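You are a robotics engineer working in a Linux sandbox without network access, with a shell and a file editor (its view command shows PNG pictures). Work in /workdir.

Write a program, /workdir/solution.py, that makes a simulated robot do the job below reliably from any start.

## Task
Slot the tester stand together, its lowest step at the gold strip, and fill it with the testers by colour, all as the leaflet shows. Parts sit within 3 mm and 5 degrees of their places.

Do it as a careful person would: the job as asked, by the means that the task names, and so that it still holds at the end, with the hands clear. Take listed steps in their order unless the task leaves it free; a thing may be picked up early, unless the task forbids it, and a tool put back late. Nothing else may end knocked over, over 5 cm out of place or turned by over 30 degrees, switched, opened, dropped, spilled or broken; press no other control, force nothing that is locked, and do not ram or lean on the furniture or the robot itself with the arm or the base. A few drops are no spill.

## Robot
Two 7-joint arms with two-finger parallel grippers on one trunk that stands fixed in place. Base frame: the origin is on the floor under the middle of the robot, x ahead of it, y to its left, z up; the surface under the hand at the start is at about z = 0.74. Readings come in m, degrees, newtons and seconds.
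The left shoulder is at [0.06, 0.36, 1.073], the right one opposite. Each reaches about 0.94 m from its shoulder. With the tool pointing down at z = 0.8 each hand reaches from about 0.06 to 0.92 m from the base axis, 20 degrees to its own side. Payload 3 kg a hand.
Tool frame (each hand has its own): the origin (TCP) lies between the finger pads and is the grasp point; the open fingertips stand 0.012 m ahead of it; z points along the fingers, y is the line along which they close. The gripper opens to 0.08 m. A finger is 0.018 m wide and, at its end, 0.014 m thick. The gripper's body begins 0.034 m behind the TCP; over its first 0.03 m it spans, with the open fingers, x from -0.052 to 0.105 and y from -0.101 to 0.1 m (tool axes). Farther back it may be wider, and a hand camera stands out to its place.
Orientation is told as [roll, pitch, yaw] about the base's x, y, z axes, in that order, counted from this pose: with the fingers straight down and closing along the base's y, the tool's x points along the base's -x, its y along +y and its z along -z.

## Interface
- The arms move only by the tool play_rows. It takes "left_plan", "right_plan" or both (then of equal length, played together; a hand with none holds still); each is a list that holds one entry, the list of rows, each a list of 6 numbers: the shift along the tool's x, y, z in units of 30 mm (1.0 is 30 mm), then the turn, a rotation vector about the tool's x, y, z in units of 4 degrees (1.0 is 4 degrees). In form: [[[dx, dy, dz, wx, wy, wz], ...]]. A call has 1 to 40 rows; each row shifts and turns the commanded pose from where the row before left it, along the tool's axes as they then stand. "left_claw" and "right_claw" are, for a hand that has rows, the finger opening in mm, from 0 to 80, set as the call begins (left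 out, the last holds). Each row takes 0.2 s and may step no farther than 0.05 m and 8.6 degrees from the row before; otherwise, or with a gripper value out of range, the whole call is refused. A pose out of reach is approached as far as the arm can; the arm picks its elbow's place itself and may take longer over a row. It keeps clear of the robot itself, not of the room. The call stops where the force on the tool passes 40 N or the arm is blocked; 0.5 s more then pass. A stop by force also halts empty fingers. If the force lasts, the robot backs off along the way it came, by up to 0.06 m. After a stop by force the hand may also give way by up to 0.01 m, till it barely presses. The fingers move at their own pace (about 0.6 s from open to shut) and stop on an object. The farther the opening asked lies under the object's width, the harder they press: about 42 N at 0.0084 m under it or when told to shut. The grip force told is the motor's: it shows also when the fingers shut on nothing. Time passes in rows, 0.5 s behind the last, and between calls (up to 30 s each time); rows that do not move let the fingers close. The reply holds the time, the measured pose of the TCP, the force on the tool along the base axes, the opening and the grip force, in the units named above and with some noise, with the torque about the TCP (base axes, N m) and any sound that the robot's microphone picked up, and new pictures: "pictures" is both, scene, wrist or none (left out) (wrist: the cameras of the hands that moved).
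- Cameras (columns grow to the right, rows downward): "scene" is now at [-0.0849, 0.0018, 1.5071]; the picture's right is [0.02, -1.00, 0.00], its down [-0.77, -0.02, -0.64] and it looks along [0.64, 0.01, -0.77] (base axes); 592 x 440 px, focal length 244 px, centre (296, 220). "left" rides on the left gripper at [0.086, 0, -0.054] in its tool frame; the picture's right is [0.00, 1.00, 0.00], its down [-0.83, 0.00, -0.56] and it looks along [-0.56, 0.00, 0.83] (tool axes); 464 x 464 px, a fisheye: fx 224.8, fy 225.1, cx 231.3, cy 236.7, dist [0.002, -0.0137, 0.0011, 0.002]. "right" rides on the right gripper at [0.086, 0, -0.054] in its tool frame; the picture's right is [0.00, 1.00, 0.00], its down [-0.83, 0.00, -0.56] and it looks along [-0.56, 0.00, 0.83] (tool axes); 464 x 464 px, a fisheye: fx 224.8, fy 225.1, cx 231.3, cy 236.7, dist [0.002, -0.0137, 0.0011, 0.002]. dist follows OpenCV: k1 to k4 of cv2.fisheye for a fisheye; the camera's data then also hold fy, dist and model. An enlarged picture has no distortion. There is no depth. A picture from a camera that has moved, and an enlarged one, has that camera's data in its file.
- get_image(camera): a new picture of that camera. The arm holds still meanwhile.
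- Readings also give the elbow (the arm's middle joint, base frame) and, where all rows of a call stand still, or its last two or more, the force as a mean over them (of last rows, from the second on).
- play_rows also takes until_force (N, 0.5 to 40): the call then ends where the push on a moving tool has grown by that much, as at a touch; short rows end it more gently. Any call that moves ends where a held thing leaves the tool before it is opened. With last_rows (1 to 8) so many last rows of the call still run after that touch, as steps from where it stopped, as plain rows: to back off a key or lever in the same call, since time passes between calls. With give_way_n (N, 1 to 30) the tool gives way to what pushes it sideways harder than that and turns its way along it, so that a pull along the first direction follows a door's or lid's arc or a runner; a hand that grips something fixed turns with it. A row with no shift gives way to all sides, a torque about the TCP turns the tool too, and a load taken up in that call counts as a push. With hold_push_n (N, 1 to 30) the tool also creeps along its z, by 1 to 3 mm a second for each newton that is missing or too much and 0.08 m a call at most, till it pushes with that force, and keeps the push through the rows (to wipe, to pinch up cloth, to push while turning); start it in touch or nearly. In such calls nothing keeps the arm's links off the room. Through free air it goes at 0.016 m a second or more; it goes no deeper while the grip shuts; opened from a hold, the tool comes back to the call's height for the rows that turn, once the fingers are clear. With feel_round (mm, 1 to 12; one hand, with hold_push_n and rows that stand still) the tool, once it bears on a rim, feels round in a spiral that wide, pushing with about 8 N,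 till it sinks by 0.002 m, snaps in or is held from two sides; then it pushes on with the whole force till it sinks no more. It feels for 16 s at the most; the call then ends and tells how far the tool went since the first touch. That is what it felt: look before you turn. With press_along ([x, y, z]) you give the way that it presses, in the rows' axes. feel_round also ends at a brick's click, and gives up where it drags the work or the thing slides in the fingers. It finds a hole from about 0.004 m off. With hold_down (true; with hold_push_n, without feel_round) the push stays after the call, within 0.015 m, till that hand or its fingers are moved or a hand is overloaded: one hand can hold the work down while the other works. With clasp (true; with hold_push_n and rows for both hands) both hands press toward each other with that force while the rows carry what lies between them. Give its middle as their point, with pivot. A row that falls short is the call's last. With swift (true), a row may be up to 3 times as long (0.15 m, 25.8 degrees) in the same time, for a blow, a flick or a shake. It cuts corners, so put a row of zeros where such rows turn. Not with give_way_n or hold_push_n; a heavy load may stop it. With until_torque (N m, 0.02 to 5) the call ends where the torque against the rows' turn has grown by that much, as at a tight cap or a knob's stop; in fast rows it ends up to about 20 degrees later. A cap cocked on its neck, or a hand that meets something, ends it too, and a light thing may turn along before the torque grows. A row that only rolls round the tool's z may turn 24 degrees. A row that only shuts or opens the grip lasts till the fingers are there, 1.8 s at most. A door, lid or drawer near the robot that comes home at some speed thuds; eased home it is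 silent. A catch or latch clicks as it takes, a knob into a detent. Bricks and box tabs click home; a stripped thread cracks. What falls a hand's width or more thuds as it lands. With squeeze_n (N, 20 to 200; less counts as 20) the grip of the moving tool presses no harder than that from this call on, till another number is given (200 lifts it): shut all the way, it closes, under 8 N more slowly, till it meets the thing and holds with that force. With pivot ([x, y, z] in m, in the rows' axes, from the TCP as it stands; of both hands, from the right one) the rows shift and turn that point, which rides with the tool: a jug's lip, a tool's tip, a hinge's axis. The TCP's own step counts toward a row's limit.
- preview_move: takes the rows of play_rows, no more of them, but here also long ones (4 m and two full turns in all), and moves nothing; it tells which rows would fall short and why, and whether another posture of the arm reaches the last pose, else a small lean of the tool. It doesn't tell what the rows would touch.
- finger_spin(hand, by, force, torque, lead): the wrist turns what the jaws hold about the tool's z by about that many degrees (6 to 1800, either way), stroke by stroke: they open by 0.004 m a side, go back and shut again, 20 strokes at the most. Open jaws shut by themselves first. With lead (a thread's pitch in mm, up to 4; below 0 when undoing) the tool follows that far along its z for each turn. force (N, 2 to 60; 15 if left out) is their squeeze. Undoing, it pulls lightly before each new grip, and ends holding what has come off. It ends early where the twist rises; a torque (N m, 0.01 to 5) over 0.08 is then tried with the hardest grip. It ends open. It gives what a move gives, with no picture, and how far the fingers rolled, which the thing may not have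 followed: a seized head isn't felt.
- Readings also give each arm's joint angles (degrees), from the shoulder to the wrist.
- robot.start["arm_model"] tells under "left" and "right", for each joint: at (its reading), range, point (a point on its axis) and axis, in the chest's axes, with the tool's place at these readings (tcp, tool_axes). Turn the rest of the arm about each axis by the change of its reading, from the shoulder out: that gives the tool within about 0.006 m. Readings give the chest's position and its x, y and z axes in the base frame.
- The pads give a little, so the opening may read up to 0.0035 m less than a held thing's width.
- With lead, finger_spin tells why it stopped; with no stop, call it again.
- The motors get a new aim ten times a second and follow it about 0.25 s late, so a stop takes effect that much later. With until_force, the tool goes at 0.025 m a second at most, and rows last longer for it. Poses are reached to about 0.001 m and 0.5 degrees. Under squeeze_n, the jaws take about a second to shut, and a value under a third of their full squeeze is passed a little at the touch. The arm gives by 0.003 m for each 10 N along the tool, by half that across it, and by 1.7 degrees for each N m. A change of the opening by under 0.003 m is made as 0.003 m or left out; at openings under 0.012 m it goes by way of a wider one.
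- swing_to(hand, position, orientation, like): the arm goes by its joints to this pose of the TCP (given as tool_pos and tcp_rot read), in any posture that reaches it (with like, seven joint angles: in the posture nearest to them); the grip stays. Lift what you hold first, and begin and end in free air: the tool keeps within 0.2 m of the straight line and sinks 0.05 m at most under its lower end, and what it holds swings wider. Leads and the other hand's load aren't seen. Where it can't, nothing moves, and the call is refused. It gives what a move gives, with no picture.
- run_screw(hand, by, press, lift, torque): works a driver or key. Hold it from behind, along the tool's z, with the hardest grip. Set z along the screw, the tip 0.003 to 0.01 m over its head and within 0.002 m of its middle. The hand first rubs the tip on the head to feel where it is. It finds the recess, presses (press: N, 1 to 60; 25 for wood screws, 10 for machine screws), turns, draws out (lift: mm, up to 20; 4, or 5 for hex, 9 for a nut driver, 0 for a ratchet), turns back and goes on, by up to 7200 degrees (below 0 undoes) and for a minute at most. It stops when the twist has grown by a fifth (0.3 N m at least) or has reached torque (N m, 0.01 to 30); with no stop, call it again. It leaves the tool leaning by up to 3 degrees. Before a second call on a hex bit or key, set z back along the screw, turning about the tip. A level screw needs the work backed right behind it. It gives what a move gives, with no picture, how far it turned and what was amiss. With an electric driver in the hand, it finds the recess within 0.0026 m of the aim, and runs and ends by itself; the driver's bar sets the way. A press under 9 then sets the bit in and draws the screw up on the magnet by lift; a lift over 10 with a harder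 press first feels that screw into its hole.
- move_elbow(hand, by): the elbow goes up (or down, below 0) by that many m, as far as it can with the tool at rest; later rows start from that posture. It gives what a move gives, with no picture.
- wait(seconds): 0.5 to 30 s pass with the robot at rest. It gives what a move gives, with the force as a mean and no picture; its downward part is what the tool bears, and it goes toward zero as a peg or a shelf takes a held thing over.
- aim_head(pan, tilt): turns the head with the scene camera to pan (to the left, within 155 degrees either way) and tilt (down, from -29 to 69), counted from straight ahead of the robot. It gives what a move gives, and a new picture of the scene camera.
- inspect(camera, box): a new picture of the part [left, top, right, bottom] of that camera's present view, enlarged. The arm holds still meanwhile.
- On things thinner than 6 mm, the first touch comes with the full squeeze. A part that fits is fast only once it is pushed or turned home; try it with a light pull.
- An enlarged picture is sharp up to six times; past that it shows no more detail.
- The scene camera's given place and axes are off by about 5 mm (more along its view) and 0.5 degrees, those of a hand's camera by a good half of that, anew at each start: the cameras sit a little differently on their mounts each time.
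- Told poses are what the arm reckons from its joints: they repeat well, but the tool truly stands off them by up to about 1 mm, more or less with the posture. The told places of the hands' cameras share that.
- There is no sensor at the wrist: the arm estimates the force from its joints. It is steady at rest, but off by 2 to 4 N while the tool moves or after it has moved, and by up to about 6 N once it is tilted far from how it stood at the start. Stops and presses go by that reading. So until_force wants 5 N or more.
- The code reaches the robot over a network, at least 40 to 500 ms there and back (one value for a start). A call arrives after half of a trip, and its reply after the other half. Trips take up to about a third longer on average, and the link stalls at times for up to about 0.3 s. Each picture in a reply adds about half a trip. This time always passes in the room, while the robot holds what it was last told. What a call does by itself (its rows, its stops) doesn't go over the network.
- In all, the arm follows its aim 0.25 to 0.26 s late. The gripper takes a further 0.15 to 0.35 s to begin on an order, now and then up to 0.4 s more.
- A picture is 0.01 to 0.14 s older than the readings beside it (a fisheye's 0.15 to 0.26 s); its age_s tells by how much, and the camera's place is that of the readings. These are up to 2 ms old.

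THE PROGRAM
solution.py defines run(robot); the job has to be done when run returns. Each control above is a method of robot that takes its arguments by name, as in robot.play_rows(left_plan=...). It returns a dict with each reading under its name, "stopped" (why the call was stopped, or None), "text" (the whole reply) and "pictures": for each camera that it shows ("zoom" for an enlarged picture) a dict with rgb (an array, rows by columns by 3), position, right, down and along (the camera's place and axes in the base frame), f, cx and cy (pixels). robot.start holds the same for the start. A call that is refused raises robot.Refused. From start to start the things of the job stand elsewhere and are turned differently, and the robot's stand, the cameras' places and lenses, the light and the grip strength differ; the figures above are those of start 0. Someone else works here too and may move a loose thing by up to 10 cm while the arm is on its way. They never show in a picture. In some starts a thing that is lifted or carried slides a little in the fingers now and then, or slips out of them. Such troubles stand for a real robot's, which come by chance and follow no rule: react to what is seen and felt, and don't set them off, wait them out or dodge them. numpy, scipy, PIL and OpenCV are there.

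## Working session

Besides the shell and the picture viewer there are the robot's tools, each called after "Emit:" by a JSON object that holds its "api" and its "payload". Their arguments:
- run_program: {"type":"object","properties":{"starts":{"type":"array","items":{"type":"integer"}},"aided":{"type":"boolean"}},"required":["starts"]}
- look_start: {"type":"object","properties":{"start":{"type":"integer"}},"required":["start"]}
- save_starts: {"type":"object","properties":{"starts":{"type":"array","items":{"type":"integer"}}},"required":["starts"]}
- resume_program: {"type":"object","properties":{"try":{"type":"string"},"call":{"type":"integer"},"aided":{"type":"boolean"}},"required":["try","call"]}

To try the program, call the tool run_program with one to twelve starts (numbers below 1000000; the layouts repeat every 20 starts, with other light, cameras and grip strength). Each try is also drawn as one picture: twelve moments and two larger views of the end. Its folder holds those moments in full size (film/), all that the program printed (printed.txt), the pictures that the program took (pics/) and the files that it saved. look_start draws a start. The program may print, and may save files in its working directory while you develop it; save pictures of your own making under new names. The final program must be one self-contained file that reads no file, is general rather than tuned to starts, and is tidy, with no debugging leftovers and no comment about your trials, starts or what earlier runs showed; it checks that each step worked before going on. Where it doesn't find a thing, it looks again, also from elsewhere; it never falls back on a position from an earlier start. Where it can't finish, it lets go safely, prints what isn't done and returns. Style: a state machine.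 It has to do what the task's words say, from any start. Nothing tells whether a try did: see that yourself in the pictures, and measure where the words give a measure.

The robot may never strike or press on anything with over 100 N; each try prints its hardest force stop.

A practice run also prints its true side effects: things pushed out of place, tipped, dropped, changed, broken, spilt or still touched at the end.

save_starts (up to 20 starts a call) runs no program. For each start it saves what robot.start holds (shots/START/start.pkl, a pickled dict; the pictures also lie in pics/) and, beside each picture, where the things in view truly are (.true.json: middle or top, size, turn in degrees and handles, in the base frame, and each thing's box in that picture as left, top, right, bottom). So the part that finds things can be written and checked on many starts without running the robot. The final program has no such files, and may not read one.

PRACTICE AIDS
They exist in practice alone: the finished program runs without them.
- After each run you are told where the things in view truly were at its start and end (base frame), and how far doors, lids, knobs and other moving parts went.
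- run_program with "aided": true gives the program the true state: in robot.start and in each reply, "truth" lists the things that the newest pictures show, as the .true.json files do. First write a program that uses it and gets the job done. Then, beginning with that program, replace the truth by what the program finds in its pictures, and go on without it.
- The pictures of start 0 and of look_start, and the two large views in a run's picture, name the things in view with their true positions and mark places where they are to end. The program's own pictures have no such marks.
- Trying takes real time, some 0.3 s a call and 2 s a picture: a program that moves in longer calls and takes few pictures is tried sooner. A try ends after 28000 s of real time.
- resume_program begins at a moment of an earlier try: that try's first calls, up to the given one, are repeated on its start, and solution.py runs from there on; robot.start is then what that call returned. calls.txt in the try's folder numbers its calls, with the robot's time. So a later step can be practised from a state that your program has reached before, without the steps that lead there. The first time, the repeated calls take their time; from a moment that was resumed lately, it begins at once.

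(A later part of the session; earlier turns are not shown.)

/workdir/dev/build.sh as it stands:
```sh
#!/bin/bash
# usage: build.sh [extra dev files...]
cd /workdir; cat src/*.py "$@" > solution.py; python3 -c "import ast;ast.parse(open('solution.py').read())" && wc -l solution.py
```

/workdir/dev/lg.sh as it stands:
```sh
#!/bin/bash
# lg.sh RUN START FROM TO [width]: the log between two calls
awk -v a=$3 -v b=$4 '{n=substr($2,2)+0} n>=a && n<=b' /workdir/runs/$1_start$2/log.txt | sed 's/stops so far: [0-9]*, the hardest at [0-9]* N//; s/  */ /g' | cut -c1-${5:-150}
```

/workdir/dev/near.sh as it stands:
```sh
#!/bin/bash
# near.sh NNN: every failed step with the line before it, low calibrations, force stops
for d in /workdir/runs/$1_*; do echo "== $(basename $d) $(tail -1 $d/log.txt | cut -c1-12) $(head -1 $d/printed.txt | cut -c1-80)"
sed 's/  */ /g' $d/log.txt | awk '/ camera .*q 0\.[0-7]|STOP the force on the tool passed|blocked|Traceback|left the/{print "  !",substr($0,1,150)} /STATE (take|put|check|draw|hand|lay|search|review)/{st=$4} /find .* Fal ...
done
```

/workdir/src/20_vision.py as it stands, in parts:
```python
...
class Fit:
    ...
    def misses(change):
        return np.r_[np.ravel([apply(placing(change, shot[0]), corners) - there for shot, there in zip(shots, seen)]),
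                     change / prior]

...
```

Emit:
{"api": "run_program", "payload": {"starts": [376,377,378,379,380,381,382,383,384,385,386,387]}}

```text
start 376: the program ran to its end; ended at 1031 s after 477 calls; force stops 0; side effects: none; picture: runs/057_start376/film.png
truly, at the start (base frame, m): stand plinth middle [0.768, 0.037, 0.753], turned -180.0 degrees; stepped cheek middle [0.704, -0.121, 0.82], turned -2.0 degrees; stepped cheek middle [0.702, -0.171, 0.82], turned -2.0 degrees; cross brace middle [0.701, -0.22, 0.766], turned -2.0 degrees; header sign middle [0.699, -0.27, 0.801], turned -2.0 degrees; tester pot middle [0.556, -0.395, 0.76], turned 82.0 degrees; tester pot middle [0.468, 0.466, 0.76], turned 118.0 degrees; tester pot middle [0.484, -0.215, 0.76], turned -113.0 degrees; pot shelf middle [0.619, 0.316, 0.746], turned 4.0 degrees; tester dropper middle [0.459, 0.318, 0.784], turned 90.0 degrees; tester dropper middle [0.754, -0.406, 0.784], turned 74.0 degrees; tester dropper middle [0.524, -0.011, 0.784], turned -178.0 degrees; tester dropper middle [0.464, -0.329, 0.784], turned -68.0 degrees; bottle shelf middle [0.658, 0.207, 0.746], turned 6.0 degrees; tester spray middle [0.578, 0.064, 0.784], turned -34.0 degrees; tester spray middle [0.579, -0.045, 0.784], turned 157.0 degrees
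truly, at the end (base frame, m): stand plinth middle [0.69, 0.036, 0.753], turned 179.0 degrees; stepped cheek middle [0.798, 0.028, 0.826], turned -92.0 degrees; stepped cheek middle [0.582, 0.034, 0.826], turned -92.0 degrees; cross brace middle [0.69, 0.026, 0.797], turned -1.0 degrees; header sign middle [0.688, -0.056, 0.92], turned -2.0 degrees; tester pot middle [0.756, 0.102, 0.81], turned 81.0 degrees; tester pot middle [0.692, 0.103, 0.81], turned 144.0 degrees; tester pot middle [0.628, 0.105, 0.81], turned -117.0 degrees; pot shelf middle [0.692, 0.104, 0.792], turned -1.0 degrees; tester dropper middle [0.765, 0.046, 0.866], turned 149.0 degrees; tester dropper middle [0.715, 0.046, 0.866], turned -69.0 degrees; tester dropper middle [0.666, 0.047, 0.866], turned -92.0 degrees; tester dropper middle [0.616, 0.049, 0.866], turned -72.0 degrees; bottle shelf middle [0.689, -0.012, 0.856], turned -1.0 degrees; tester spray middle [0.764, -0.013, 0.898], turned -96.0 degrees; tester spray middle [0.714, -0.012, 0.898], turned -163.0 degrees
The stand is built and filled.

start 377: the program ran to its end; ended at 722 s after 404 calls; force stops 0; side effects: none; picture: runs/057_start377/film.png
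truly, at the start (base frame, m): stand plinth middle [0.503, -0.039, 0.753], turned -94.0 degrees; stepped cheek middle [0.602, -0.226, 0.82], turned -1.0 degrees; stepped cheek middle [0.601, -0.276, 0.82], turned -1.0 degrees; cross brace middle [0.6, -0.326, 0.766], turned -1.0 degrees; header sign middle [0.6, -0.376, 0.801], turned -1.0 degrees; tester pot middle [0.328, -0.224, 0.76], turned 41.0 degrees; tester pot middle [0.268, 0.221, 0.76], turned 18.0 degrees; tester pot middle [0.354, -0.374, 0.76], turned -47.0 degrees; pot shelf middle [0.471, 0.265, 0.746], turned 3.0 degrees; tester dropper middle [0.29, 0.123, 0.784], turned 20.0 degrees; tester dropper middle [0.387, -0.299, 0.784], turned 150.0 degrees; tester dropper middle [0.295, 0.35, 0.784], turned -6.0 degrees; tester dropper middle [0.258, -0.144, 0.784], turned 39.0 degrees; bottle shelf middle [0.471, 0.184, 0.746], turned 0.0 degrees; tester spray middle [0.291, -0.043, 0.784], turned -90.0 degrees; tester spray middle [0.341, -0.445, 0.784], turned -4.0 degrees
truly, at the end (base frame, m): stand plinth middle [0.503, -0.039, 0.753], turned -94.0 degrees; stepped cheek middle [0.516, 0.069, 0.826], turned -4.0 degrees; stepped cheek middle [0.499, -0.147, 0.826], turned -4.0 degrees; cross brace middle [0.513, -0.039, 0.797], turned 86.0 degrees; header sign middle [0.594, -0.046, 0.92], turned 86.0 degrees; tester pot middle [0.441, 0.03, 0.81], turned 51.0 degrees; tester pot middle [0.435, -0.034, 0.81], turned -49.0 degrees; tester pot middle [0.43, -0.098, 0.81], turned 170.0 degrees; pot shelf middle [0.435, -0.034, 0.792], turned -94.0 degrees; tester dropper middle [0.498, 0.037, 0.866], turned -14.0 degrees; tester dropper middle [0.494, -0.013, 0.866], turned -37.0 degrees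; tester dropper middle [0.491, -0.063, 0.866], turned 154.0 degrees; tester dropper middle [0.487, -0.113, 0.866], turned 76.0 degrees; bottle shelf middle [0.55, -0.043, 0.856], turned 85.0 degrees; tester spray middle [0.556, 0.032, 0.898], turned 100.0 degrees; tester spray middle [0.553, -0.018, 0.898], turned -144.0 degrees
The stand is built and filled.

start 378: the program ran to its end; ended at 704 s after 387 calls; force stops 0; side effects: none; picture: runs/057_start378/film.png
truly, at the start (base frame, m): stand plinth middle [0.611, 0.053, 0.753], turned -91.0 degrees; stepped cheek middle [0.599, -0.161, 0.82], turned 5.0 degrees; stepped cheek middle [0.603, -0.211, 0.82], turned 5.0 degrees; cross brace middle [0.607, -0.261, 0.766], turned 5.0 degrees; header sign middle [0.611, -0.31, 0.801], turned 5.0 degrees; tester pot middle [0.379, -0.019, 0.76], turned -38.0 degrees; tester pot middle [0.425, 0.202, 0.76], turned -33.0 degrees; tester pot middle [0.393, -0.205, 0.76], turned -125.0 degrees; pot shelf middle [0.603, 0.349, 0.746], turned 2.0 degrees; tester dropper middle [0.359, 0.268, 0.784], turned 36.0 degrees; tester dropper middle [0.458, -0.38, 0.784], turned 132.0 degrees; tester dropper middle [0.425, 0.341, 0.784], turned 88.0 degrees; tester dropper middle [0.374, -0.113, 0.784], turned 41.0 degrees; bottle shelf middle [0.613, 0.259, 0.746], turned 0.0 degrees; tester spray middle [0.441, 0.28, 0.784], turned 103.0 degrees; tester spray middle [0.37, 0.127, 0.784], turned 140.0 degrees
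truly, at the end (base frame, m): stand plinth middle [0.611, 0.053, 0.753], turned -91.0 degrees; stepped cheek middle [0.618, 0.161, 0.826], turned -1.0 degrees; stepped cheek middle [0.615, -0.055, 0.826], turned -1.0 degrees; cross brace middle [0.622, 0.053, 0.797], turned -91.0 degrees; header sign middle [0.704, 0.052, 0.92], turned 89.0 degrees; tester pot middle [0.545, 0.117, 0.81], turned -23.0 degrees; tester pot middle [0.544, 0.054, 0.81], turned 143.0 degrees; tester pot middle [0.544, -0.011, 0.81], turned 66.0 degrees; pot shelf middle [0.544, 0.053, 0.792], turned 89.0 degrees; tester dropper middle [0.602, 0.128, 0.866], turned -100.0 degrees; tester dropper middle [0.601, 0.078, 0.866], turned -7.0 degrees; tester dropper middle [0.6, 0.027, 0.866], turned -96.0 degrees; tester dropper middle [0.6, -0.023, 0.866], turned 68.0 degrees; bottle shelf middle [0.66, 0.052, 0.856], turned 89.0 degrees; tester spray middle [0.66, 0.127, 0.898], turned -93.0 degrees; tester spray middle [0.66, 0.077, 0.898], turned -10.0 degrees
The stand is built and filled.

start 379: the program ran to its end; ended at 721 s after 437 calls; force stops 0; side effects: none; picture: runs/057_start379/film.png
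truly, at the start (base frame, m): stand plinth middle [0.615, -0.019, 0.753], turned -174.0 degrees; stepped cheek middle [0.666, -0.229, 0.82], turned -14.0 degrees; stepped cheek middle [0.654, -0.277, 0.82], turned -14.0 degrees; cross brace middle [0.641, -0.326, 0.766], turned -14.0 degrees; header sign middle [0.629, -0.374, 0.801], turned -14.0 degrees; tester pot middle [0.398, -0.136, 0.76], turned 6.0 degrees; tester pot middle [0.416, 0.016, 0.76], turned -90.0 degrees; tester pot middle [0.342, -0.062, 0.76], turned -79.0 degrees; pot shelf middle [0.559, 0.32, 0.746], turned -2.0 degrees; tester dropper middle [0.401, 0.388, 0.784], turned 81.0 degrees; tester dropper middle [0.352, -0.405, 0.784], turned -149.0 degrees; tester dropper middle [0.402, 0.45, 0.784], turned -168.0 degrees; tester dropper middle [0.423, -0.278, 0.784], turned -61.0 degrees; bottle shelf middle [0.556, 0.221, 0.746], turned 3.0 degrees; tester spray middle [0.399, 0.125, 0.784], turned -10.0 degrees; tester spray middle [0.349, 0.201, 0.784], turned 22.0 degrees
truly, at the end (base frame, m): stand plinth middle [0.615, -0.019, 0.753], turned -174.0 degrees; stepped cheek middle [0.723, -0.012, 0.826], turned -84.0 degrees; stepped cheek middle [0.508, -0.036, 0.826], turned -84.0 degrees; cross brace middle [0.616, -0.029, 0.797], turned -174.0 degrees; header sign middle [0.625, -0.11, 0.92], turned 6.0 degrees; tester pot middle [0.672, 0.055, 0.81], turned -63.0 degrees; tester pot middle [0.608, 0.048, 0.81], turned -162.0 degrees; tester pot middle [0.544, 0.04, 0.81], turned -46.0 degrees; pot shelf middle [0.608, 0.048, 0.792], turned 6.0 degrees; tester dropper middle [0.689, 0.0, 0.866], turned 177.0 degrees; tester dropper middle [0.639, -0.006, 0.866], turned -10.0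 degrees; tester dropper middle [0.59, -0.011, 0.866], turned -102.0 degrees; tester dropper middle [0.54, -0.016, 0.866], turned -43.0 degrees; bottle shelf middle [0.62, -0.067, 0.856], turned 6.0 degrees; tester spray middle [0.695, -0.06, 0.898], turned 71.0 degrees; tester spray middle [0.645, -0.065, 0.898], turned 88.0 degrees
The stand is built and filled.

start 380: the program ran to its end; ended at 775 s after 400 calls; force stops 0; side effects: none; picture: runs/057_start380/film.png
truly, at the start (base frame, m): stand plinth middle [0.588, -0.025, 0.753], turned -7.0 degrees; stepped cheek middle [0.635, -0.192, 0.82], turned 0.0 degrees; stepped cheek middle [0.634, -0.242, 0.82], turned 0.0 degrees; cross brace middle [0.634, -0.292, 0.766], turned 0.0 degrees; header sign middle [0.634, -0.342, 0.801], turned 0.0 degrees; tester pot middle [0.379, -0.223, 0.76], turned 20.0 degrees; tester pot middle [0.343, 0.102, 0.76], turned 78.0 degrees; tester pot middle [0.343, -0.374, 0.76], turned -153.0 degrees; pot shelf middle [0.561, 0.3, 0.746], turned 3.0 degrees; tester dropper middle [0.482, 0.5, 0.784], turned 134.0 degrees; tester dropper middle [0.405, -0.32, 0.784], turned -160.0 degrees; tester dropper middle [0.408, 0.093, 0.784], turned 99.0 degrees; tester dropper middle [0.409, -0.04, 0.784], turned -175.0 degrees; bottle shelf middle [0.566, 0.216, 0.746], turned 0.0 degrees; tester spray middle [0.394, 0.018, 0.784], turned -60.0 degrees; tester spray middle [0.588, -0.447, 0.784], turned 37.0 degrees
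truly, at the end (base frame, m): stand plinth middle [0.588, -0.025, 0.753], turned -7.0 degrees; stepped cheek middle [0.482, -0.007, 0.826], turned 83.0 degrees; stepped cheek middle [0.696, -0.034, 0.826], turned 83.0 degrees; cross brace middle [0.59, -0.016, 0.797], turned -7.0 degrees; header sign middle [0.6, 0.066, 0.92], turned 173.0 degrees; tester pot middle [0.516, -0.085, 0.81], turned -77.0 degrees; tester pot middle [0.581, -0.093, 0.81], turned 83.0 degrees; tester pot middle [0.644, -0.101, 0.81], turned 137.0 degrees; pot shelf middle [0.58, -0.093, 0.792], turned -7.0 degrees; tester dropper middle [0.513, -0.027, 0.866], turned -92.0 degrees; tester dropper middle [0.562, -0.034, 0.866], turned 118.0 degrees; tester dropper middle [0.612, -0.039, 0.866], turned 180.0 degrees; tester dropper middle [0.662, -0.045, 0.866], turned -140.0 degrees; bottle shelf middle [0.595, 0.022, 0.856], turned -7.0 degrees; tester spray middle [0.521, 0.031, 0.898], turned 8.0 degrees; tester spray middle [0.57, 0.025, 0.898], turned 30.0 degrees
The stand is built and filled.

start 381: the program ran to its end; ended at 865 s after 483 calls; force stops 0; side effects: none; picture: runs/057_start381/film.png
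truly, at the start (base frame, m): stand plinth middle [0.722, 0.112, 0.753], turned -92.0 degrees; stepped cheek middle [0.706, -0.13, 0.82], turned 16.0 degrees; stepped cheek middle [0.719, -0.178, 0.82], turned 16.0 degrees; cross brace middle [0.733, -0.226, 0.766], turned 16.0 degrees; header sign middle [0.747, -0.274, 0.801], turned 16.0 degrees; tester pot middle [0.528, 0.037, 0.76], turned -57.0 degrees; tester pot middle [0.433, 0.261, 0.76], turned 125.0 degrees; tester pot middle [0.461, -0.334, 0.76], turned -69.0 degrees; pot shelf middle [0.695, 0.416, 0.746], turned 1.0 degrees; tester dropper middle [0.779, 0.581, 0.784], turned -26.0 degrees; tester dropper middle [0.5, -0.138, 0.784], turned -74.0 degrees; tester dropper middle [0.473, -0.027, 0.784], turned -34.0 degrees; tester dropper middle [0.423, 0.359, 0.784], turned 79.0 degrees; bottle shelf middle [0.691, 0.311, 0.746], turned 2.0 degrees; tester spray middle [0.615, 0.581, 0.784], turned 174.0 degrees; tester spray middle [0.441, -0.208, 0.784], turned -9.0 degrees
truly, at the end (base frame, m): stand plinth middle [0.665, 0.114, 0.753], turned -91.0 degrees; stepped cheek middle [0.673, 0.222, 0.826], turned -1.0 degrees; stepped cheek middle [0.668, 0.006, 0.826], turned -1.0 degrees; cross brace middle [0.676, 0.114, 0.797], turned 89.0 degrees; header sign middle [0.757, 0.112, 0.92], turned 89.0 degrees; tester pot middle [0.599, 0.179, 0.81], turned -39.0 degrees; tester pot middle [0.598, 0.115, 0.81], turned -59.0 degrees; tester pot middle [0.596, 0.051, 0.81], turned 152.0 degrees; pot shelf middle [0.598, 0.115, 0.792], turned -91.0 degrees; tester dropper middle [0.656, 0.19, 0.866], turned -27.0 degrees; tester dropper middle [0.655, 0.139, 0.866], turned -153.0 degrees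; tester dropper middle [0.654, 0.089, 0.866], turned -38.0 degrees; tester dropper middle [0.653, 0.039, 0.866], turned -118.0 degrees; bottle shelf middle [0.713, 0.112, 0.856], turned 88.0 degrees; tester spray middle [0.716, 0.187, 0.898], turned -112.0 degrees; tester spray middle [0.714, 0.137, 0.898], turned -133.0 degrees
The stand is built and filled.

start 382: the program ran to its end; ended at 744 s after 391 calls; force stops 0; side effects: none; picture: runs/057_start382/film.png
truly, at the start (base frame, m): stand plinth middle [0.591, 0.016, 0.753], turned -101.0 degrees; stepped cheek middle [0.59, -0.181, 0.82], turned 2.0 degrees; stepped cheek middle [0.592, -0.231, 0.82], turned 2.0 degrees; cross brace middle [0.594, -0.281, 0.766], turned 2.0 degrees; header sign middle [0.596, -0.331, 0.801], turned 2.0 degrees; tester pot middle [0.433, -0.407, 0.76], turned -12.0 degrees; tester pot middle [0.34, 0.242, 0.76], turned -74.0 degrees; tester pot middle [0.373, -0.21, 0.76], turned 105.0 degrees; pot shelf middle [0.589, 0.322, 0.746], turned -1.0 degrees; tester dropper middle [0.413, 0.209, 0.784], turned -92.0 degrees; tester dropper middle [0.642, -0.395, 0.784], turned -61.0 degrees; tester dropper middle [0.346, -0.117, 0.784], turned 28.0 degrees; tester dropper middle [0.413, -0.121, 0.784], turned 5.0 degrees; bottle shelf middle [0.589, 0.222, 0.746], turned 2.0 degrees; tester spray middle [0.41, -0.046, 0.784], turned -177.0 degrees; tester spray middle [0.513, -0.436, 0.784], turned -116.0 degrees
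truly, at the end (base frame, m): stand plinth middle [0.591, 0.016, 0.753], turned -101.0 degrees; stepped cheek middle [0.618, 0.121, 0.826], turned -11.0 degrees; stepped cheek middle [0.575, -0.091, 0.826], turned -11.0 degrees; cross brace middle [0.601, 0.014, 0.797], turned -101.0 degrees; header sign middle [0.682, -0.002, 0.92], turned 79.0 degrees; tester pot middle [0.538, 0.092, 0.81], turned -174.0 degrees; tester pot middle [0.525, 0.029, 0.81], turned -89.0 degrees; tester pot middle [0.513, -0.034, 0.81], turned -104.0 degrees; pot shelf middle [0.525, 0.029, 0.792], turned 79.0 degrees; tester dropper middle [0.596, 0.09, 0.866], turned 91.0 degrees; tester dropper middle [0.586, 0.041, 0.866], turned -135.0 degrees; tester dropper middle [0.577, -0.007, 0.866], turned 104.0 degrees; tester dropper middle [0.567, -0.057, 0.866], turned 5.0 degrees; bottle shelf middle [0.638, 0.006, 0.856], turned 78.0 degrees; tester spray middle [0.653, 0.08, 0.898], turned -114.0 degrees; tester spray middle [0.643, 0.031, 0.898], turned 157.0 degrees
The stand is built and filled.

start 383: the program ran to its end; ended at 775 s after 388 calls; force stops 0; side effects: none; picture: runs/057_start383/film.png
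truly, at the start (base frame, m): stand plinth middle [0.606, 0.054, 0.753], turned 82.0 degrees; stepped cheek middle [0.585, -0.135, 0.82], turned 0.0 degrees; stepped cheek middle [0.585, -0.185, 0.82], turned 0.0 degrees; cross brace middle [0.585, -0.235, 0.766], turned 0.0 degrees; header sign middle [0.585, -0.285, 0.801], turned 0.0 degrees; tester pot middle [0.366, -0.243, 0.76], turned 164.0 degrees; tester pot middle [0.414, 0.079, 0.76], turned 178.0 degrees; tester pot middle [0.397, -0.157, 0.76], turned -120.0 degrees; pot shelf middle [0.578, 0.356, 0.746], turned -2.0 degrees; tester dropper middle [0.402, 0.309, 0.784], turned -134.0 degrees; tester dropper middle [0.412, -0.337, 0.784], turned -33.0 degrees; tester dropper middle [0.361, -0.091, 0.784], turned -93.0 degrees; tester dropper middle [0.431, -0.042, 0.784], turned 69.0 degrees; bottle shelf middle [0.566, 0.257, 0.746], turned -4.0 degrees; tester spray middle [0.409, 0.016, 0.784], turned 133.0 degrees; tester spray middle [0.624, -0.36, 0.784], turned -44.0 degrees
truly, at the end (base frame, m): stand plinth middle [0.607, 0.054, 0.753], turned 82.0 degrees; stepped cheek middle [0.588, -0.053, 0.826], turned 172.0 degrees; stepped cheek middle [0.616, 0.162, 0.826], turned 172.0 degrees; cross brace middle [0.597, 0.055, 0.797], turned -97.0 degrees; header sign middle [0.516, 0.066, 0.92], turned -98.0 degrees; tester pot middle [0.665, -0.018, 0.81], turned 156.0 degrees; tester pot middle [0.674, 0.046, 0.81], turned 78.0 degrees; tester pot middle [0.682, 0.11, 0.81], turned -115.0 degrees; pot shelf middle [0.674, 0.045, 0.792], turned -98.0 degrees; tester dropper middle [0.608, -0.022, 0.866], turned -141.0 degrees; tester dropper middle [0.613, 0.028, 0.866], turned -26.0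 degrees; tester dropper middle [0.62, 0.077, 0.866], turned -178.0 degrees; tester dropper middle [0.627, 0.127, 0.866], turned -77.0 degrees; bottle shelf middle [0.617, 0.052, 0.824], turned -97.0 degrees; tester spray middle [0.55, -0.014, 0.898], turned -70.0 degrees; tester spray middle [0.557, 0.035, 0.898], turned -36.0 degrees
The stand is built and filled.

start 384: the program ran to its end; ended at 916 s after 446 calls; force stops 0; side effects: none; picture: runs/057_start384/film.png
truly, at the start (base frame, m): stand plinth middle [0.592, -0.071, 0.753], turned -86.0 degrees; stepped cheek middle [0.632, -0.265, 0.82], turned -1.0 degrees; stepped cheek middle [0.631, -0.315, 0.82], turned -1.0 degrees; cross brace middle [0.629, -0.365, 0.766], turned -1.0 degrees; header sign middle [0.628, -0.415, 0.801], turned -1.0 degrees; tester pot middle [0.422, -0.031, 0.76], turned 132.0 degrees; tester pot middle [0.355, 0.161, 0.76], turned -76.0 degrees; tester pot middle [0.347, -0.376, 0.76], turned 179.0 degrees; pot shelf middle [0.604, 0.214, 0.746], turned 0.0 degrees; tester dropper middle [0.401, 0.284, 0.784], turned -179.0 degrees; tester dropper middle [0.407, -0.422, 0.784], turned -167.0 degrees; tester dropper middle [0.33, -0.268, 0.784], turned 80.0 degrees; tester dropper middle [0.373, 0.098, 0.784], turned -157.0 degrees; bottle shelf middle [0.567, 0.128, 0.746], turned -2.0 degrees; tester spray middle [0.424, -0.296, 0.784], turned 43.0 degrees; tester spray middle [0.353, -0.158, 0.784], turned 22.0 degrees
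truly, at the end (base frame, m): stand plinth middle [0.592, -0.071, 0.753], turned -86.0 degrees; stepped cheek middle [0.59, 0.037, 0.826], turned 4.0 degrees; stepped cheek middle [0.605, -0.179, 0.826], turned 4.0 degrees; cross brace middle [0.603, -0.071, 0.797], turned 94.0 degrees; header sign middle [0.684, -0.065, 0.92], turned 94.0 degrees; tester pot middle [0.522, -0.012, 0.81], turned 152.0 degrees; tester pot middle [0.526, -0.075, 0.81], turned 150.0 degrees; tester pot middle [0.529, -0.139, 0.81], turned 44.0 degrees; pot shelf middle [0.525, -0.076, 0.792], turned -86.0 degrees; tester dropper middle [0.577, 0.003, 0.866], turned -8.0 degrees; tester dropper middle [0.58, -0.047, 0.866], turned 46.0 degrees; tester dropper middle [0.583, -0.097, 0.866], turned -142.0 degrees; tester dropper middle [0.587, -0.147, 0.866], turned -157.0 degrees; bottle shelf middle [0.582, -0.072, 0.824], turned -86.0 degrees; tester spray middle [0.636, 0.006, 0.898], turned -119.0 degrees; tester spray middle [0.639, -0.044, 0.898], turned 101.0 degrees
The stand is built and filled.

start 385: the program ran to its end; ended at 820 s after 414 calls; force stops 0; side effects: none; picture: runs/057_start385/film.png
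truly, at the start (base frame, m): stand plinth middle [0.597, 0.009, 0.753], turned -97.0 degrees; stepped cheek middle [0.617, -0.207, 0.82], turned 3.0 degrees; stepped cheek middle [0.619, -0.257, 0.82], turned 3.0 degrees; cross brace middle [0.621, -0.307, 0.766], turned 3.0 degrees; header sign middle [0.624, -0.357, 0.801], turned 3.0 degrees; tester pot middle [0.418, -0.169, 0.76], turned 30.0 degrees; tester pot middle [0.471, 0.387, 0.76], turned -69.0 degrees; tester pot middle [0.43, -0.333, 0.76], turned 40.0 degrees; pot shelf middle [0.58, 0.306, 0.746], turned -1.0 degrees; tester dropper middle [0.375, 0.309, 0.784], turned 77.0 degrees; tester dropper middle [0.374, -0.233, 0.784], turned 12.0 degrees; tester dropper middle [0.379, 0.141, 0.784], turned 161.0 degrees; tester dropper middle [0.405, -0.053, 0.784], turned -148.0 degrees; bottle shelf middle [0.586, 0.216, 0.746], turned -6.0 degrees; tester spray middle [0.329, 0.001, 0.784], turned -26.0 degrees; tester spray middle [0.328, -0.108, 0.784], turned 114.0 degrees
truly, at the end (base frame, m): stand plinth middle [0.597, 0.009, 0.753], turned -97.0 degrees; stepped cheek middle [0.615, 0.116, 0.826], turned -7.0 degrees; stepped cheek middle [0.59, -0.099, 0.826], turned -7.0 degrees; cross brace middle [0.607, 0.008, 0.797], turned 84.0 degrees; header sign middle [0.689, -0.002, 0.92], turned 83.0 degrees; tester pot middle [0.538, 0.079, 0.81], turned -141.0 degrees; tester pot middle [0.53, 0.016, 0.81], turned 57.0 degrees; tester pot middle [0.523, -0.048, 0.81], turned -119.0 degrees; pot shelf middle [0.53, 0.016, 0.792], turned 83.0 degrees; tester dropper middle [0.596, 0.084, 0.866], turned -79.0 degrees; tester dropper middle [0.59, 0.034, 0.866], turned -175.0 degrees;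 tester dropper middle [0.585, -0.015, 0.866], turned 151.0 degrees; tester dropper middle [0.58, -0.065, 0.866], turned -67.0 degrees; bottle shelf middle [0.645, 0.003, 0.856], turned 83.0 degrees; tester spray middle [0.655, 0.077, 0.898], turned 147.0 degrees; tester spray middle [0.649, 0.027, 0.898], turned -163.0 degrees
The stand is built and filled.

start 386: the program ran to its end; ended at 824 s after 419 calls; force stops 0; side effects: none; picture: runs/057_start386/film.png
truly, at the start (base frame, m): stand plinth middle [0.676, -0.07, 0.753], turned -176.0 degrees; stepped cheek middle [0.596, -0.249, 0.82], turned 5.0 degrees; stepped cheek middle [0.601, -0.299, 0.82], turned 5.0 degrees; cross brace middle [0.605, -0.349, 0.766], turned 5.0 degrees; header sign middle [0.609, -0.399, 0.801], turned 5.0 degrees; tester pot middle [0.314, -0.109, 0.76], turned -36.0 degrees; tester pot middle [0.423, 0.025, 0.76], turned -53.0 degrees; tester pot middle [0.343, -0.305, 0.76], turned 130.0 degrees; pot shelf middle [0.504, 0.468, 0.746], turned 178.0 degrees; tester dropper middle [0.353, 0.165, 0.784], turned 56.0 degrees; tester dropper middle [0.549, -0.478, 0.784], turned -56.0 degrees; tester dropper middle [0.367, 0.335, 0.784], turned 57.0 degrees; tester dropper middle [0.385, -0.162, 0.784], turned 161.0 degrees; bottle shelf middle [0.532, 0.187, 0.746], turned 13.0 degrees; tester spray middle [0.566, 0.097, 0.784], turned 72.0 degrees; tester spray middle [0.391, -0.048, 0.784], turned -102.0 degrees
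truly, at the end (base frame, m): stand plinth middle [0.657, -0.054, 0.753], turned -176.0 degrees; stepped cheek middle [0.765, -0.051, 0.826], turned -86.0 degrees; stepped cheek middle [0.55, -0.067, 0.826], turned -86.0 degrees; cross brace middle [0.658, -0.064, 0.797], turned -176.0 degrees; header sign middle [0.664, -0.146, 0.92], turned 4.0 degrees; tester pot middle [0.716, 0.018, 0.81], turned -18.0 degrees; tester pot middle [0.653, 0.013, 0.81], turned -52.0 degrees; tester pot middle [0.588, 0.008, 0.81], turned 131.0 degrees; pot shelf middle [0.652, 0.013, 0.792], turned -176.0 degrees; tester dropper middle [0.73, -0.038, 0.866], turned 165.0 degrees; tester dropper middle [0.68, -0.042, 0.866], turned 155.0 degrees; tester dropper middle [0.632, -0.045, 0.866], turned 136.0 degrees; tester dropper middle [0.581, -0.049, 0.866], turned 176.0 degrees; bottle shelf middle [0.656, -0.044, 0.824], turned 4.0 degrees; tester spray middle [0.736, -0.097, 0.898], turned 61.0 degrees; tester spray middle [0.686, -0.1, 0.898], turned -98.0 degrees
The stand is built and filled.

start 387: the program ran to its end; ended at 890 s after 452 calls; force stops 1, the hardest at 40 N; side effects: none; picture: runs/057_start387/film.png
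truly, at the start (base frame, m): stand plinth middle [0.738, 0.064, 0.753], turned -105.0 degrees; stepped cheek middle [0.807, -0.163, 0.82], turned -4.0 degrees; stepped cheek middle [0.803, -0.213, 0.82], turned -4.0 degrees; cross brace middle [0.8, -0.262, 0.766], turned -4.0 degrees; header sign middle [0.796, -0.312, 0.801], turned -4.0 degrees; tester pot middle [0.512, -0.166, 0.76], turned -174.0 degrees; tester pot middle [0.62, 0.466, 0.76], turned 97.0 degrees; tester pot middle [0.597, -0.199, 0.76], turned 18.0 degrees; pot shelf middle [0.695, 0.359, 0.746], turned 3.0 degrees; tester dropper middle [0.515, 0.023, 0.784], turned 33.0 degrees; tester dropper middle [0.479, -0.316, 0.784], turned -100.0 degrees; tester dropper middle [0.5, 0.399, 0.784], turned -58.0 degrees; tester dropper middle [0.499, -0.058, 0.784], turned 74.0 degrees; bottle shelf middle [0.719, 0.279, 0.746], turned -2.0 degrees; tester spray middle [0.481, 0.275, 0.784], turned 23.0 degrees; tester spray middle [0.496, 0.189, 0.784], turned 140.0 degrees
truly, at the end (base frame, m): stand plinth middle [0.684, 0.044, 0.753], turned -104.0 degrees; stepped cheek middle [0.716, 0.147, 0.826], turned -14.0 degrees; stepped cheek middle [0.662, -0.062, 0.826], turned -14.0 degrees; cross brace middle [0.694, 0.041, 0.797], turned 76.0 degrees; header sign middle [0.773, 0.021, 0.92], turned 76.0 degrees; tester pot middle [0.634, 0.123, 0.81], turned 97.0 degrees; tester pot middle [0.619, 0.06, 0.81], turned 169.0 degrees; tester pot middle [0.603, -0.002, 0.81], turned -59.0 degrees; pot shelf middle [0.619, 0.061, 0.792], turned 76.0 degrees; tester dropper middle [0.692, 0.118, 0.866], turned 94.0 degrees; tester dropper middle [0.68, 0.07, 0.866], turned 138.0 degrees; tester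 dropper middle [0.667, 0.021, 0.866], turned 30.0 degrees; tester dropper middle [0.655, -0.027, 0.866], turned 72.0 degrees; bottle shelf middle [0.73, 0.032, 0.856], turned 75.0 degrees; tester spray middle [0.749, 0.105, 0.898], turned 129.0 degrees; tester spray middle [0.736, 0.056, 0.898], turned -130.0 degrees
The stand is built and filled.
```

```bash
cd /workdir; dev/near.sh 057
```

```text
== 057_start376 1030.4 #477  The stand is built and filled.
== 057_start377 721.6 #404 S The stand is built and filled.
== 057_start378 704.0 #387 S The stand is built and filled.
   #160 put top shelf <- 273.9 #158 SLIDE top shelf l False end-home [-0.1 -0. 4.8] miss 8.6 fails 0
== 057_start379 721.2 #437 S The stand is built and filled.
   #149 put pot shelf <- 255.1 #147 SLIDE pot shelf l False end-home [ 0.3 -0.2 9.2] miss 9.7 fails 0
   #177 put middle shelf <- 293.1 #175 SLIDE middle shelf l False end-home [ 0.2 0.2 10.8] miss 11.1 fails 0
   #224 put header sign <- 358.9 #222 SLIDE header sign r False end-home [-0.7 -0.4 17.3] miss 23.5 fails 0
== 057_start380 774.7 #400 S The stand is built and filled.
== 057_start381 864.3 #483 S The stand is built and filled.
  ! 307.9 #174 swing l 0 [615. 167.8 926.2] [-0.1 -0.2 -9.8] F [-0.6 -1.1 0.5] gap 0.0 STOP the held thing left the tool stopped (left hand): the held thi
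   #175 put pot shelf <- 
   #201 put pot shelf <- 362.4 #199 SLIDE pot shelf l False end-home [-0. -0.4 10.8] miss 10.9 fails 1
   #368 take red dropper <- 
== 057_start382 743.2 #391 S The stand is built and filled.
== 057_start383 774.0 #388 S The stand is built and filled.
== 057_start384 915.5 #446 S The stand is built and filled.
   #125 take pot shelf <- 
   #126 take pot shelf <- 
   #287 put black spray <- 587.8 #285 SLIDE black spray r False end-home [2.8 0.5 6. ] miss 6.0 fails 0
  ! 770.2 #375 play_ r 3 [422.7 -31.2 899.1] [ 0.1 -20. 0.1] F [ 0.1 0.2 -0.9] gap 0.0 STOP the held thing left the tool 
   #376 put white pot <- 
== 057_start385 819.2 #414 S The stand is built and filled.
== 057_start386 823.3 #419 S The stand is built and filled.
== 057_start387 889.2 #452 S The stand is built and filled.
  ! 330.3 #170 play_ l 1 {'until_force': 10} [727.5 361.7 764.8] [ 0. 0. -86.8] F [-0.4 -1.4 2. ] gap 33.8 STOP the force on the tool passed its limit at 
   #171 take pot shelf <- 
   #173 take pot shelf <- 
```

```bash
cd /workdir; dev/lg.sh 057 387 165 180 170 | head -50; echo; dev/lg.sh 057 384 122 130 150 | head -40
```

```text
318.6 #165 swing l 0 [ 359.9 600.8 1130.1] [ 0.1 -28.1 -72. ] F [ 0.8 -1.7 0.5] gap 33.8 
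318.6 #165 STATE choose
318.6 #165 STATE take pot shelf left turn 180 grip [0] seating True
321.8 #166 swing r 0 [ 359.6 -600.1 1130.1] [ 0. -27.8 41.8] F [-0.4 0. -2.9] gap 5.9 
324.6 #167 swing l 0 [726.1 362. 859.8] [ 0. 0. -86.8] F [ 1.4 0.7 -0.5] gap 33.8 
326.0 #168 play_ l 3 {'left_claw': 35.0} [726. 362.3 859.7] [ 0. 0. -86.8] F [ 1.3 0.7 -0.5] gap 33.8 
326.0 #168 LOOK left 168
326.0 #168 fit group1 pr 5.0 d [ 1.4 -1.1 0. 0. -0. -0. ] q 0.99 356 1.0
326.0 #168 fit group1 pr 5.0 d [-0.6 -2. 0. -0. 0. -0.2] q 1.00 132 0.4
326.0 #168 fit group1 pr 5.0 d [ 1. -1.3 0. -0. -0. -0.1] q 0.97 360 0.9
326.0 #168 fit POT pr 5.0 d [ 1.3 -1.2 -0. 0. 0. 0. ] q 0.84 116 1.0
328.1 #169 play_ l 4 [727.6 361.2 792.9] [ 0. 0. -86.8] F [ 0. -0.8 0.2] gap 33.8 
330.3 #170 play_ l 1 {'until_force': 10} [727.5 361.7 764.8] [ 0. 0. -86.8] F [-0.4 -1.4 2. ] gap 33.8 STOP the force on the tool passed its limit at 40 N (the readings a
331.6 #171 play_ l 3 [727.1 361. 859.6] [ 0. 0. -86.8] F [0.4 0.9 1. ] gap 33.8 
331.6 #171 STATE failed pot shelf
331.6 #171 STATE choose
331.6 #171 STATE take pot shelf left turn 180 grip [1] seating True
333.4 #172 swing l 0 [663.8 357.6 860.3] [ 0.1 -0.1 -86.8] F [ 1.3 -0.9 -0.1] gap 33.8 
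334.8 #173 play_ l 3 {'left_claw': 35.0} [663.8 357.8 860. ] [ 0. 0. -86.8] F [ 1. -1.1 -0.3] gap 33.8 
334.8 #173 LOOK left 173
334.8 #173 fit group1 pr 5.0 d [ 5.1 14.6 -0. -0. -0. 0. ] q 0.29 356 1.0
334.8 #173 fit group1 pr 1 d [-0.6 -0.7 0. -0. 0. 3.3] q 0.08 356 1.0
334.8 #173 fit group1 pr 16 d [-17.7 14.6 -0. -0. -0. 0. ] q 0.33 356 1.0
334.8 #173 fit POT_SHELF pr 5 d [ 0.7 1.6 0. -0. -0. 1.3] q 0.90 356 1.0
334.8 #173 fit POT_SHELF pr 5 d [10.3 -0. 0. -0. -0. 1.3] q 0.36 356 1.0
334.8 #173 fit POT_SHELF pr 5 d [-5.2 -0.9 0. -0. -0. 1.3] q 0.47 372 1.0
334.8 #173 fit group0 pr 1 d [ 0.1 0.1 0. -0. -0. 0. ] q 1.00 96 1.0
334.8 #173 fit group0 pr 1 d [-0. -0. -0. 0. 0. -0.] q 0.10 128 1.0
334.8 #173 fit group0 pr 1 d [ 0.3 -0.4 0. 0. 0. -0. ] q 0.09 96 1.0
334.8 #173 fit group0 pr 1 d [ 2.1 -0.5 0. -0. -0. 0. ] q 0.18 128 1.0
334.8 #173 fit group0 pr 1 d [-0.7 -0.4 0. 0. -0. -0. ] q 0.10 96 1.0
334.8 #173 fit group0 pr 1 d [-1.6 0.7 -0. -0. -0. 0. ] q 0.20 128 1.0
334.8 #173 find pot shelf True [782.1 378.8 740. 3.3] near
334.8 #173 fit group1 pr 5.0 d [ 0.1 -0.4 0. -0. -0. 0. ] q 0.99 366 0.9
334.8 #173 fit DROPPER pr 5.0 d [ 0.8 -1.9 -0. -0. 0. 0. ] q 0.73 169 0.9
334.8 #173 fit POT pr 5.0 d [-0.3 -0.2 -0. 0. 0. 0. ] q 0.82 114 1.0
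334.8 #173 STATE failed pot shelf
334.8 #173 STATE choose
334.8 #173 STATE take pot shelf left turn 180 grip [0] seating True
338.4 #174 swing l 0 [814.1 381.1 860.3] [ 0. 0. -86.8] F [-0.4 -0.6 1.1] gap 33.8 
339.8 #175 play_ l 3 {'left_claw': 35.0} [814. 381. 860.5] [ 0. 0. -86.8] F [-0.3 -0.8 1.4] gap 33.8 
339.8 #175 LOOK left 175
339.8 #175 fit group1 pr 5.0 d [-0.3 0. 0. -0. -0. -0. ] q 0.99 356 1.0
339.8 #175 fit group1 pr 5.0 d [-0.3 0.3 -0. 0. 0. 0.1] q 0.87 180 0.5
339.8 #175 fit group1 pr 5.0 d [-0.5 0.2 0. -0. 0. -0.1] q 0.98 364 0.9
341.9 #176 play_ l 4 [814.1 380.6 793.4] [ 0. 0. -86.8] F [ 1.8 -0.3 -1.1] gap 33.8 
344.2 #177 play_ l 1 {'until_force': 10} [813.7 381. 757.7] [ 0. 0. -86.8] F [ 0.7 0. -1.8] gap 33.8 
345.5 #178 play_ l 1 {'left_claw': 0.0} [813.7 381. 757.5] [ 0. 0. -86.7] F [ 0.6 0. -2. ] gap 26.0 
346.9 #179 play_ l 3 [813.6 380.7 781.8] [ 0. 0. -86.8] F [ 0.8 0.6 -2.1] gap 25.8 
346.9 #179 STATE put pot shelf left turn 180 grip [0] seating True

233.1 #122 play_ r 4 {'right_claw': 35.0} [575.3 214.3 859.8] [ 0.1 0.1 89.7] F [ 0.9 -0.2 -0.3] gap 34.7 
233.1 #122 LOOK right 122
233.1 #122 fit group1 pr 5.0 d [-2.8 -1.4 0. 0. 0. -0.2] q 0.99 356 1.0
233.1 #122 fit group1 pr 1 d [-2.7 -1.3 0. 0. 0. -0.2] q 0.99 356 1.0
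233.1 #122 fit group1 pr 5.0 d [-2.5 -1.6 0. 0. 0. -0.3] q 0.99 318 1.0
233.1 #122 fit group1 pr 5.0 d [-2.7 -1.5 0. 0. 0. -0.2] q 0.99 370 1.0
233.1 #122 fit group1 pr 1 d [-2.7 -1.5 0. 0. 0. -0.2] q 0.99 370 1.0
233.1 #122 fit DROPPER pr 5.0 d [-4.2 1. 0. 0. -0. 0. ] q 0.78 188 1.0
235.5 #123 play_ r 4 [572.2 213.8 793.8] [-0.1 0. 89.2] F [-0.2 0.2 0. ] gap 34.7 
238.0 #124 play_ r 1 {'until_force': 10} [572.4 213.4 764.2] [ 0. 0. 89.2] F [0. 1. 1.5] gap 34.7 STOP the force on the tool changed by as much as was
239.3 #125 play_ r 3 [572.1 211.8 859.4] [-0.1 0. 89.7] F [ 0.5 -0.1 -0.2] gap 34.7 
239.3 #125 STATE failed pot shelf
239.3 #125 STATE choose
239.3 #125 STATE take pot shelf right turn 0 grip [0] seating True
240.8 #126 play_ r 3 {'right_claw': 35.0} [571.7 212.4 859.9] [-0.1 0. 89.7] F [0.6 0. 0.2] gap 34.7 
240.8 #126 LOOK right 126
240.8 #126 fit group1 pr 5.0 d [ -6.4 -14.2 -0. 0. 0. -0.6] q 0.36 356 1.0
240.8 #126 fit group1 pr 1 d [-0.2 -1.4 -0. 0. -0. 0.6] q 0.08 356 1.0
240.8 #126 fit group1 pr 16 d [ 34.6 -14.7 -0. 0. 0. -0.7] q 0.38 356 1.0
240.8 #126 fit POT_SHELF pr 5 d [-1.8 0.7 0. 0. 0. 0.7] q 0.90 356 1.0
240.8 #126 fit POT_SHELF pr 5 d [5.3 1.6 0. 0. 0. 0.7] q 0.33 356 1.0
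240.8 #126 fit group0 pr 1 d [ 0. -0.1 0. -0. 0. 0. ] q 1.00 96 1.0
240.8 #126 fit group0 pr 1 d [ 0. -0.2 -0. 0. -0. 0. ] q 0.03 128 1.0
240.8 #126 fit group0 pr 1 d [-0. -0.5 0. 0. 0. -0. ] q 0.12 96 1.0
240.8 #126 fit group0 pr 1 d [ 1.5 -0.2 -0. 0. -0. 0. ] q 0.17 128 1.0
240.8 #126 find pot shelf True [556.2 199.4 740. -1.3] near
240.8 #126 fit group1 pr 5.0 d [ 0. 0. 0. 0. 0. -0.] q 1.00 318 1.0
240.8 #126 fit group1 pr 5.0 d [-0. -0.1 0. 0. 0. -0. ] q 0.99 371 1.0
240.8 #126 fit DROPPER pr 5.0 d [ 0.3 -0.2 -0. 0. -0. 0. ] q 0.73 188 1.0
240.8 #126 STATE failed pot shelf
240.8 #126 STATE choose
240.8 #126 STATE take pot shelf right turn 0 grip [1] seating True
243.2 #127 swing r 0 [588.1 198.8 859.8] [-0.1 0. 88.7] F [-0.5 -0.7 0.4] gap 34.7 
244.6 #128 play_ r 3 {'right_claw': 35.0} [588.1 198.9 860. ] [-0.1 0. 88.7] F [-0.6 -0.5 0.3] gap 34.7 
244.6 #128 LOOK right 128
244.6 #128 fit group1 pr 5.0 d [0.3 0.5 0. 0. 0. 0. ] q 0.99 356 1.0
244.6 #128 fit group1 pr 5.0 d [ 0.3 0.3 0. 0. 0. -0. ] q 0.99 318 1.0
244.6 #128 fit group1 pr 5.0 d [0.2 0.6 0. 0. 0. 0. ] q 0.98 356 0.9
246.8 #129 play_ r 4 [588.2 199.2 793.4] [-0.1 0. 88.7] F [ 0. -0.1 0.8] gap 34.7 
249.0 #130 play_ r 1 {'until_force': 10} [588.1 199.3 756.7] [-0.1 0. 88.7] F [ 0.1 -0.4 1. ] gap 34.7 
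```

```bash
cd /workdir; dev/build.sh; grep -nE "open\(|pickle|print\(|TODO|debug|start [0-9]|truth" solution.py; python3 -m pyflakes solution.py 2>&1 | head; awk 'length>120' solution.py | wc -l; md5sum solution.py
```

```text
2157 solution.py
2002:        print("Not done: " + ", ".join(undone) if undone else "The stand is built and filled.")
python3.13: No module named pyflakes
0
71ed27258684b382d9217bfefc42b1c8  solution.py
```

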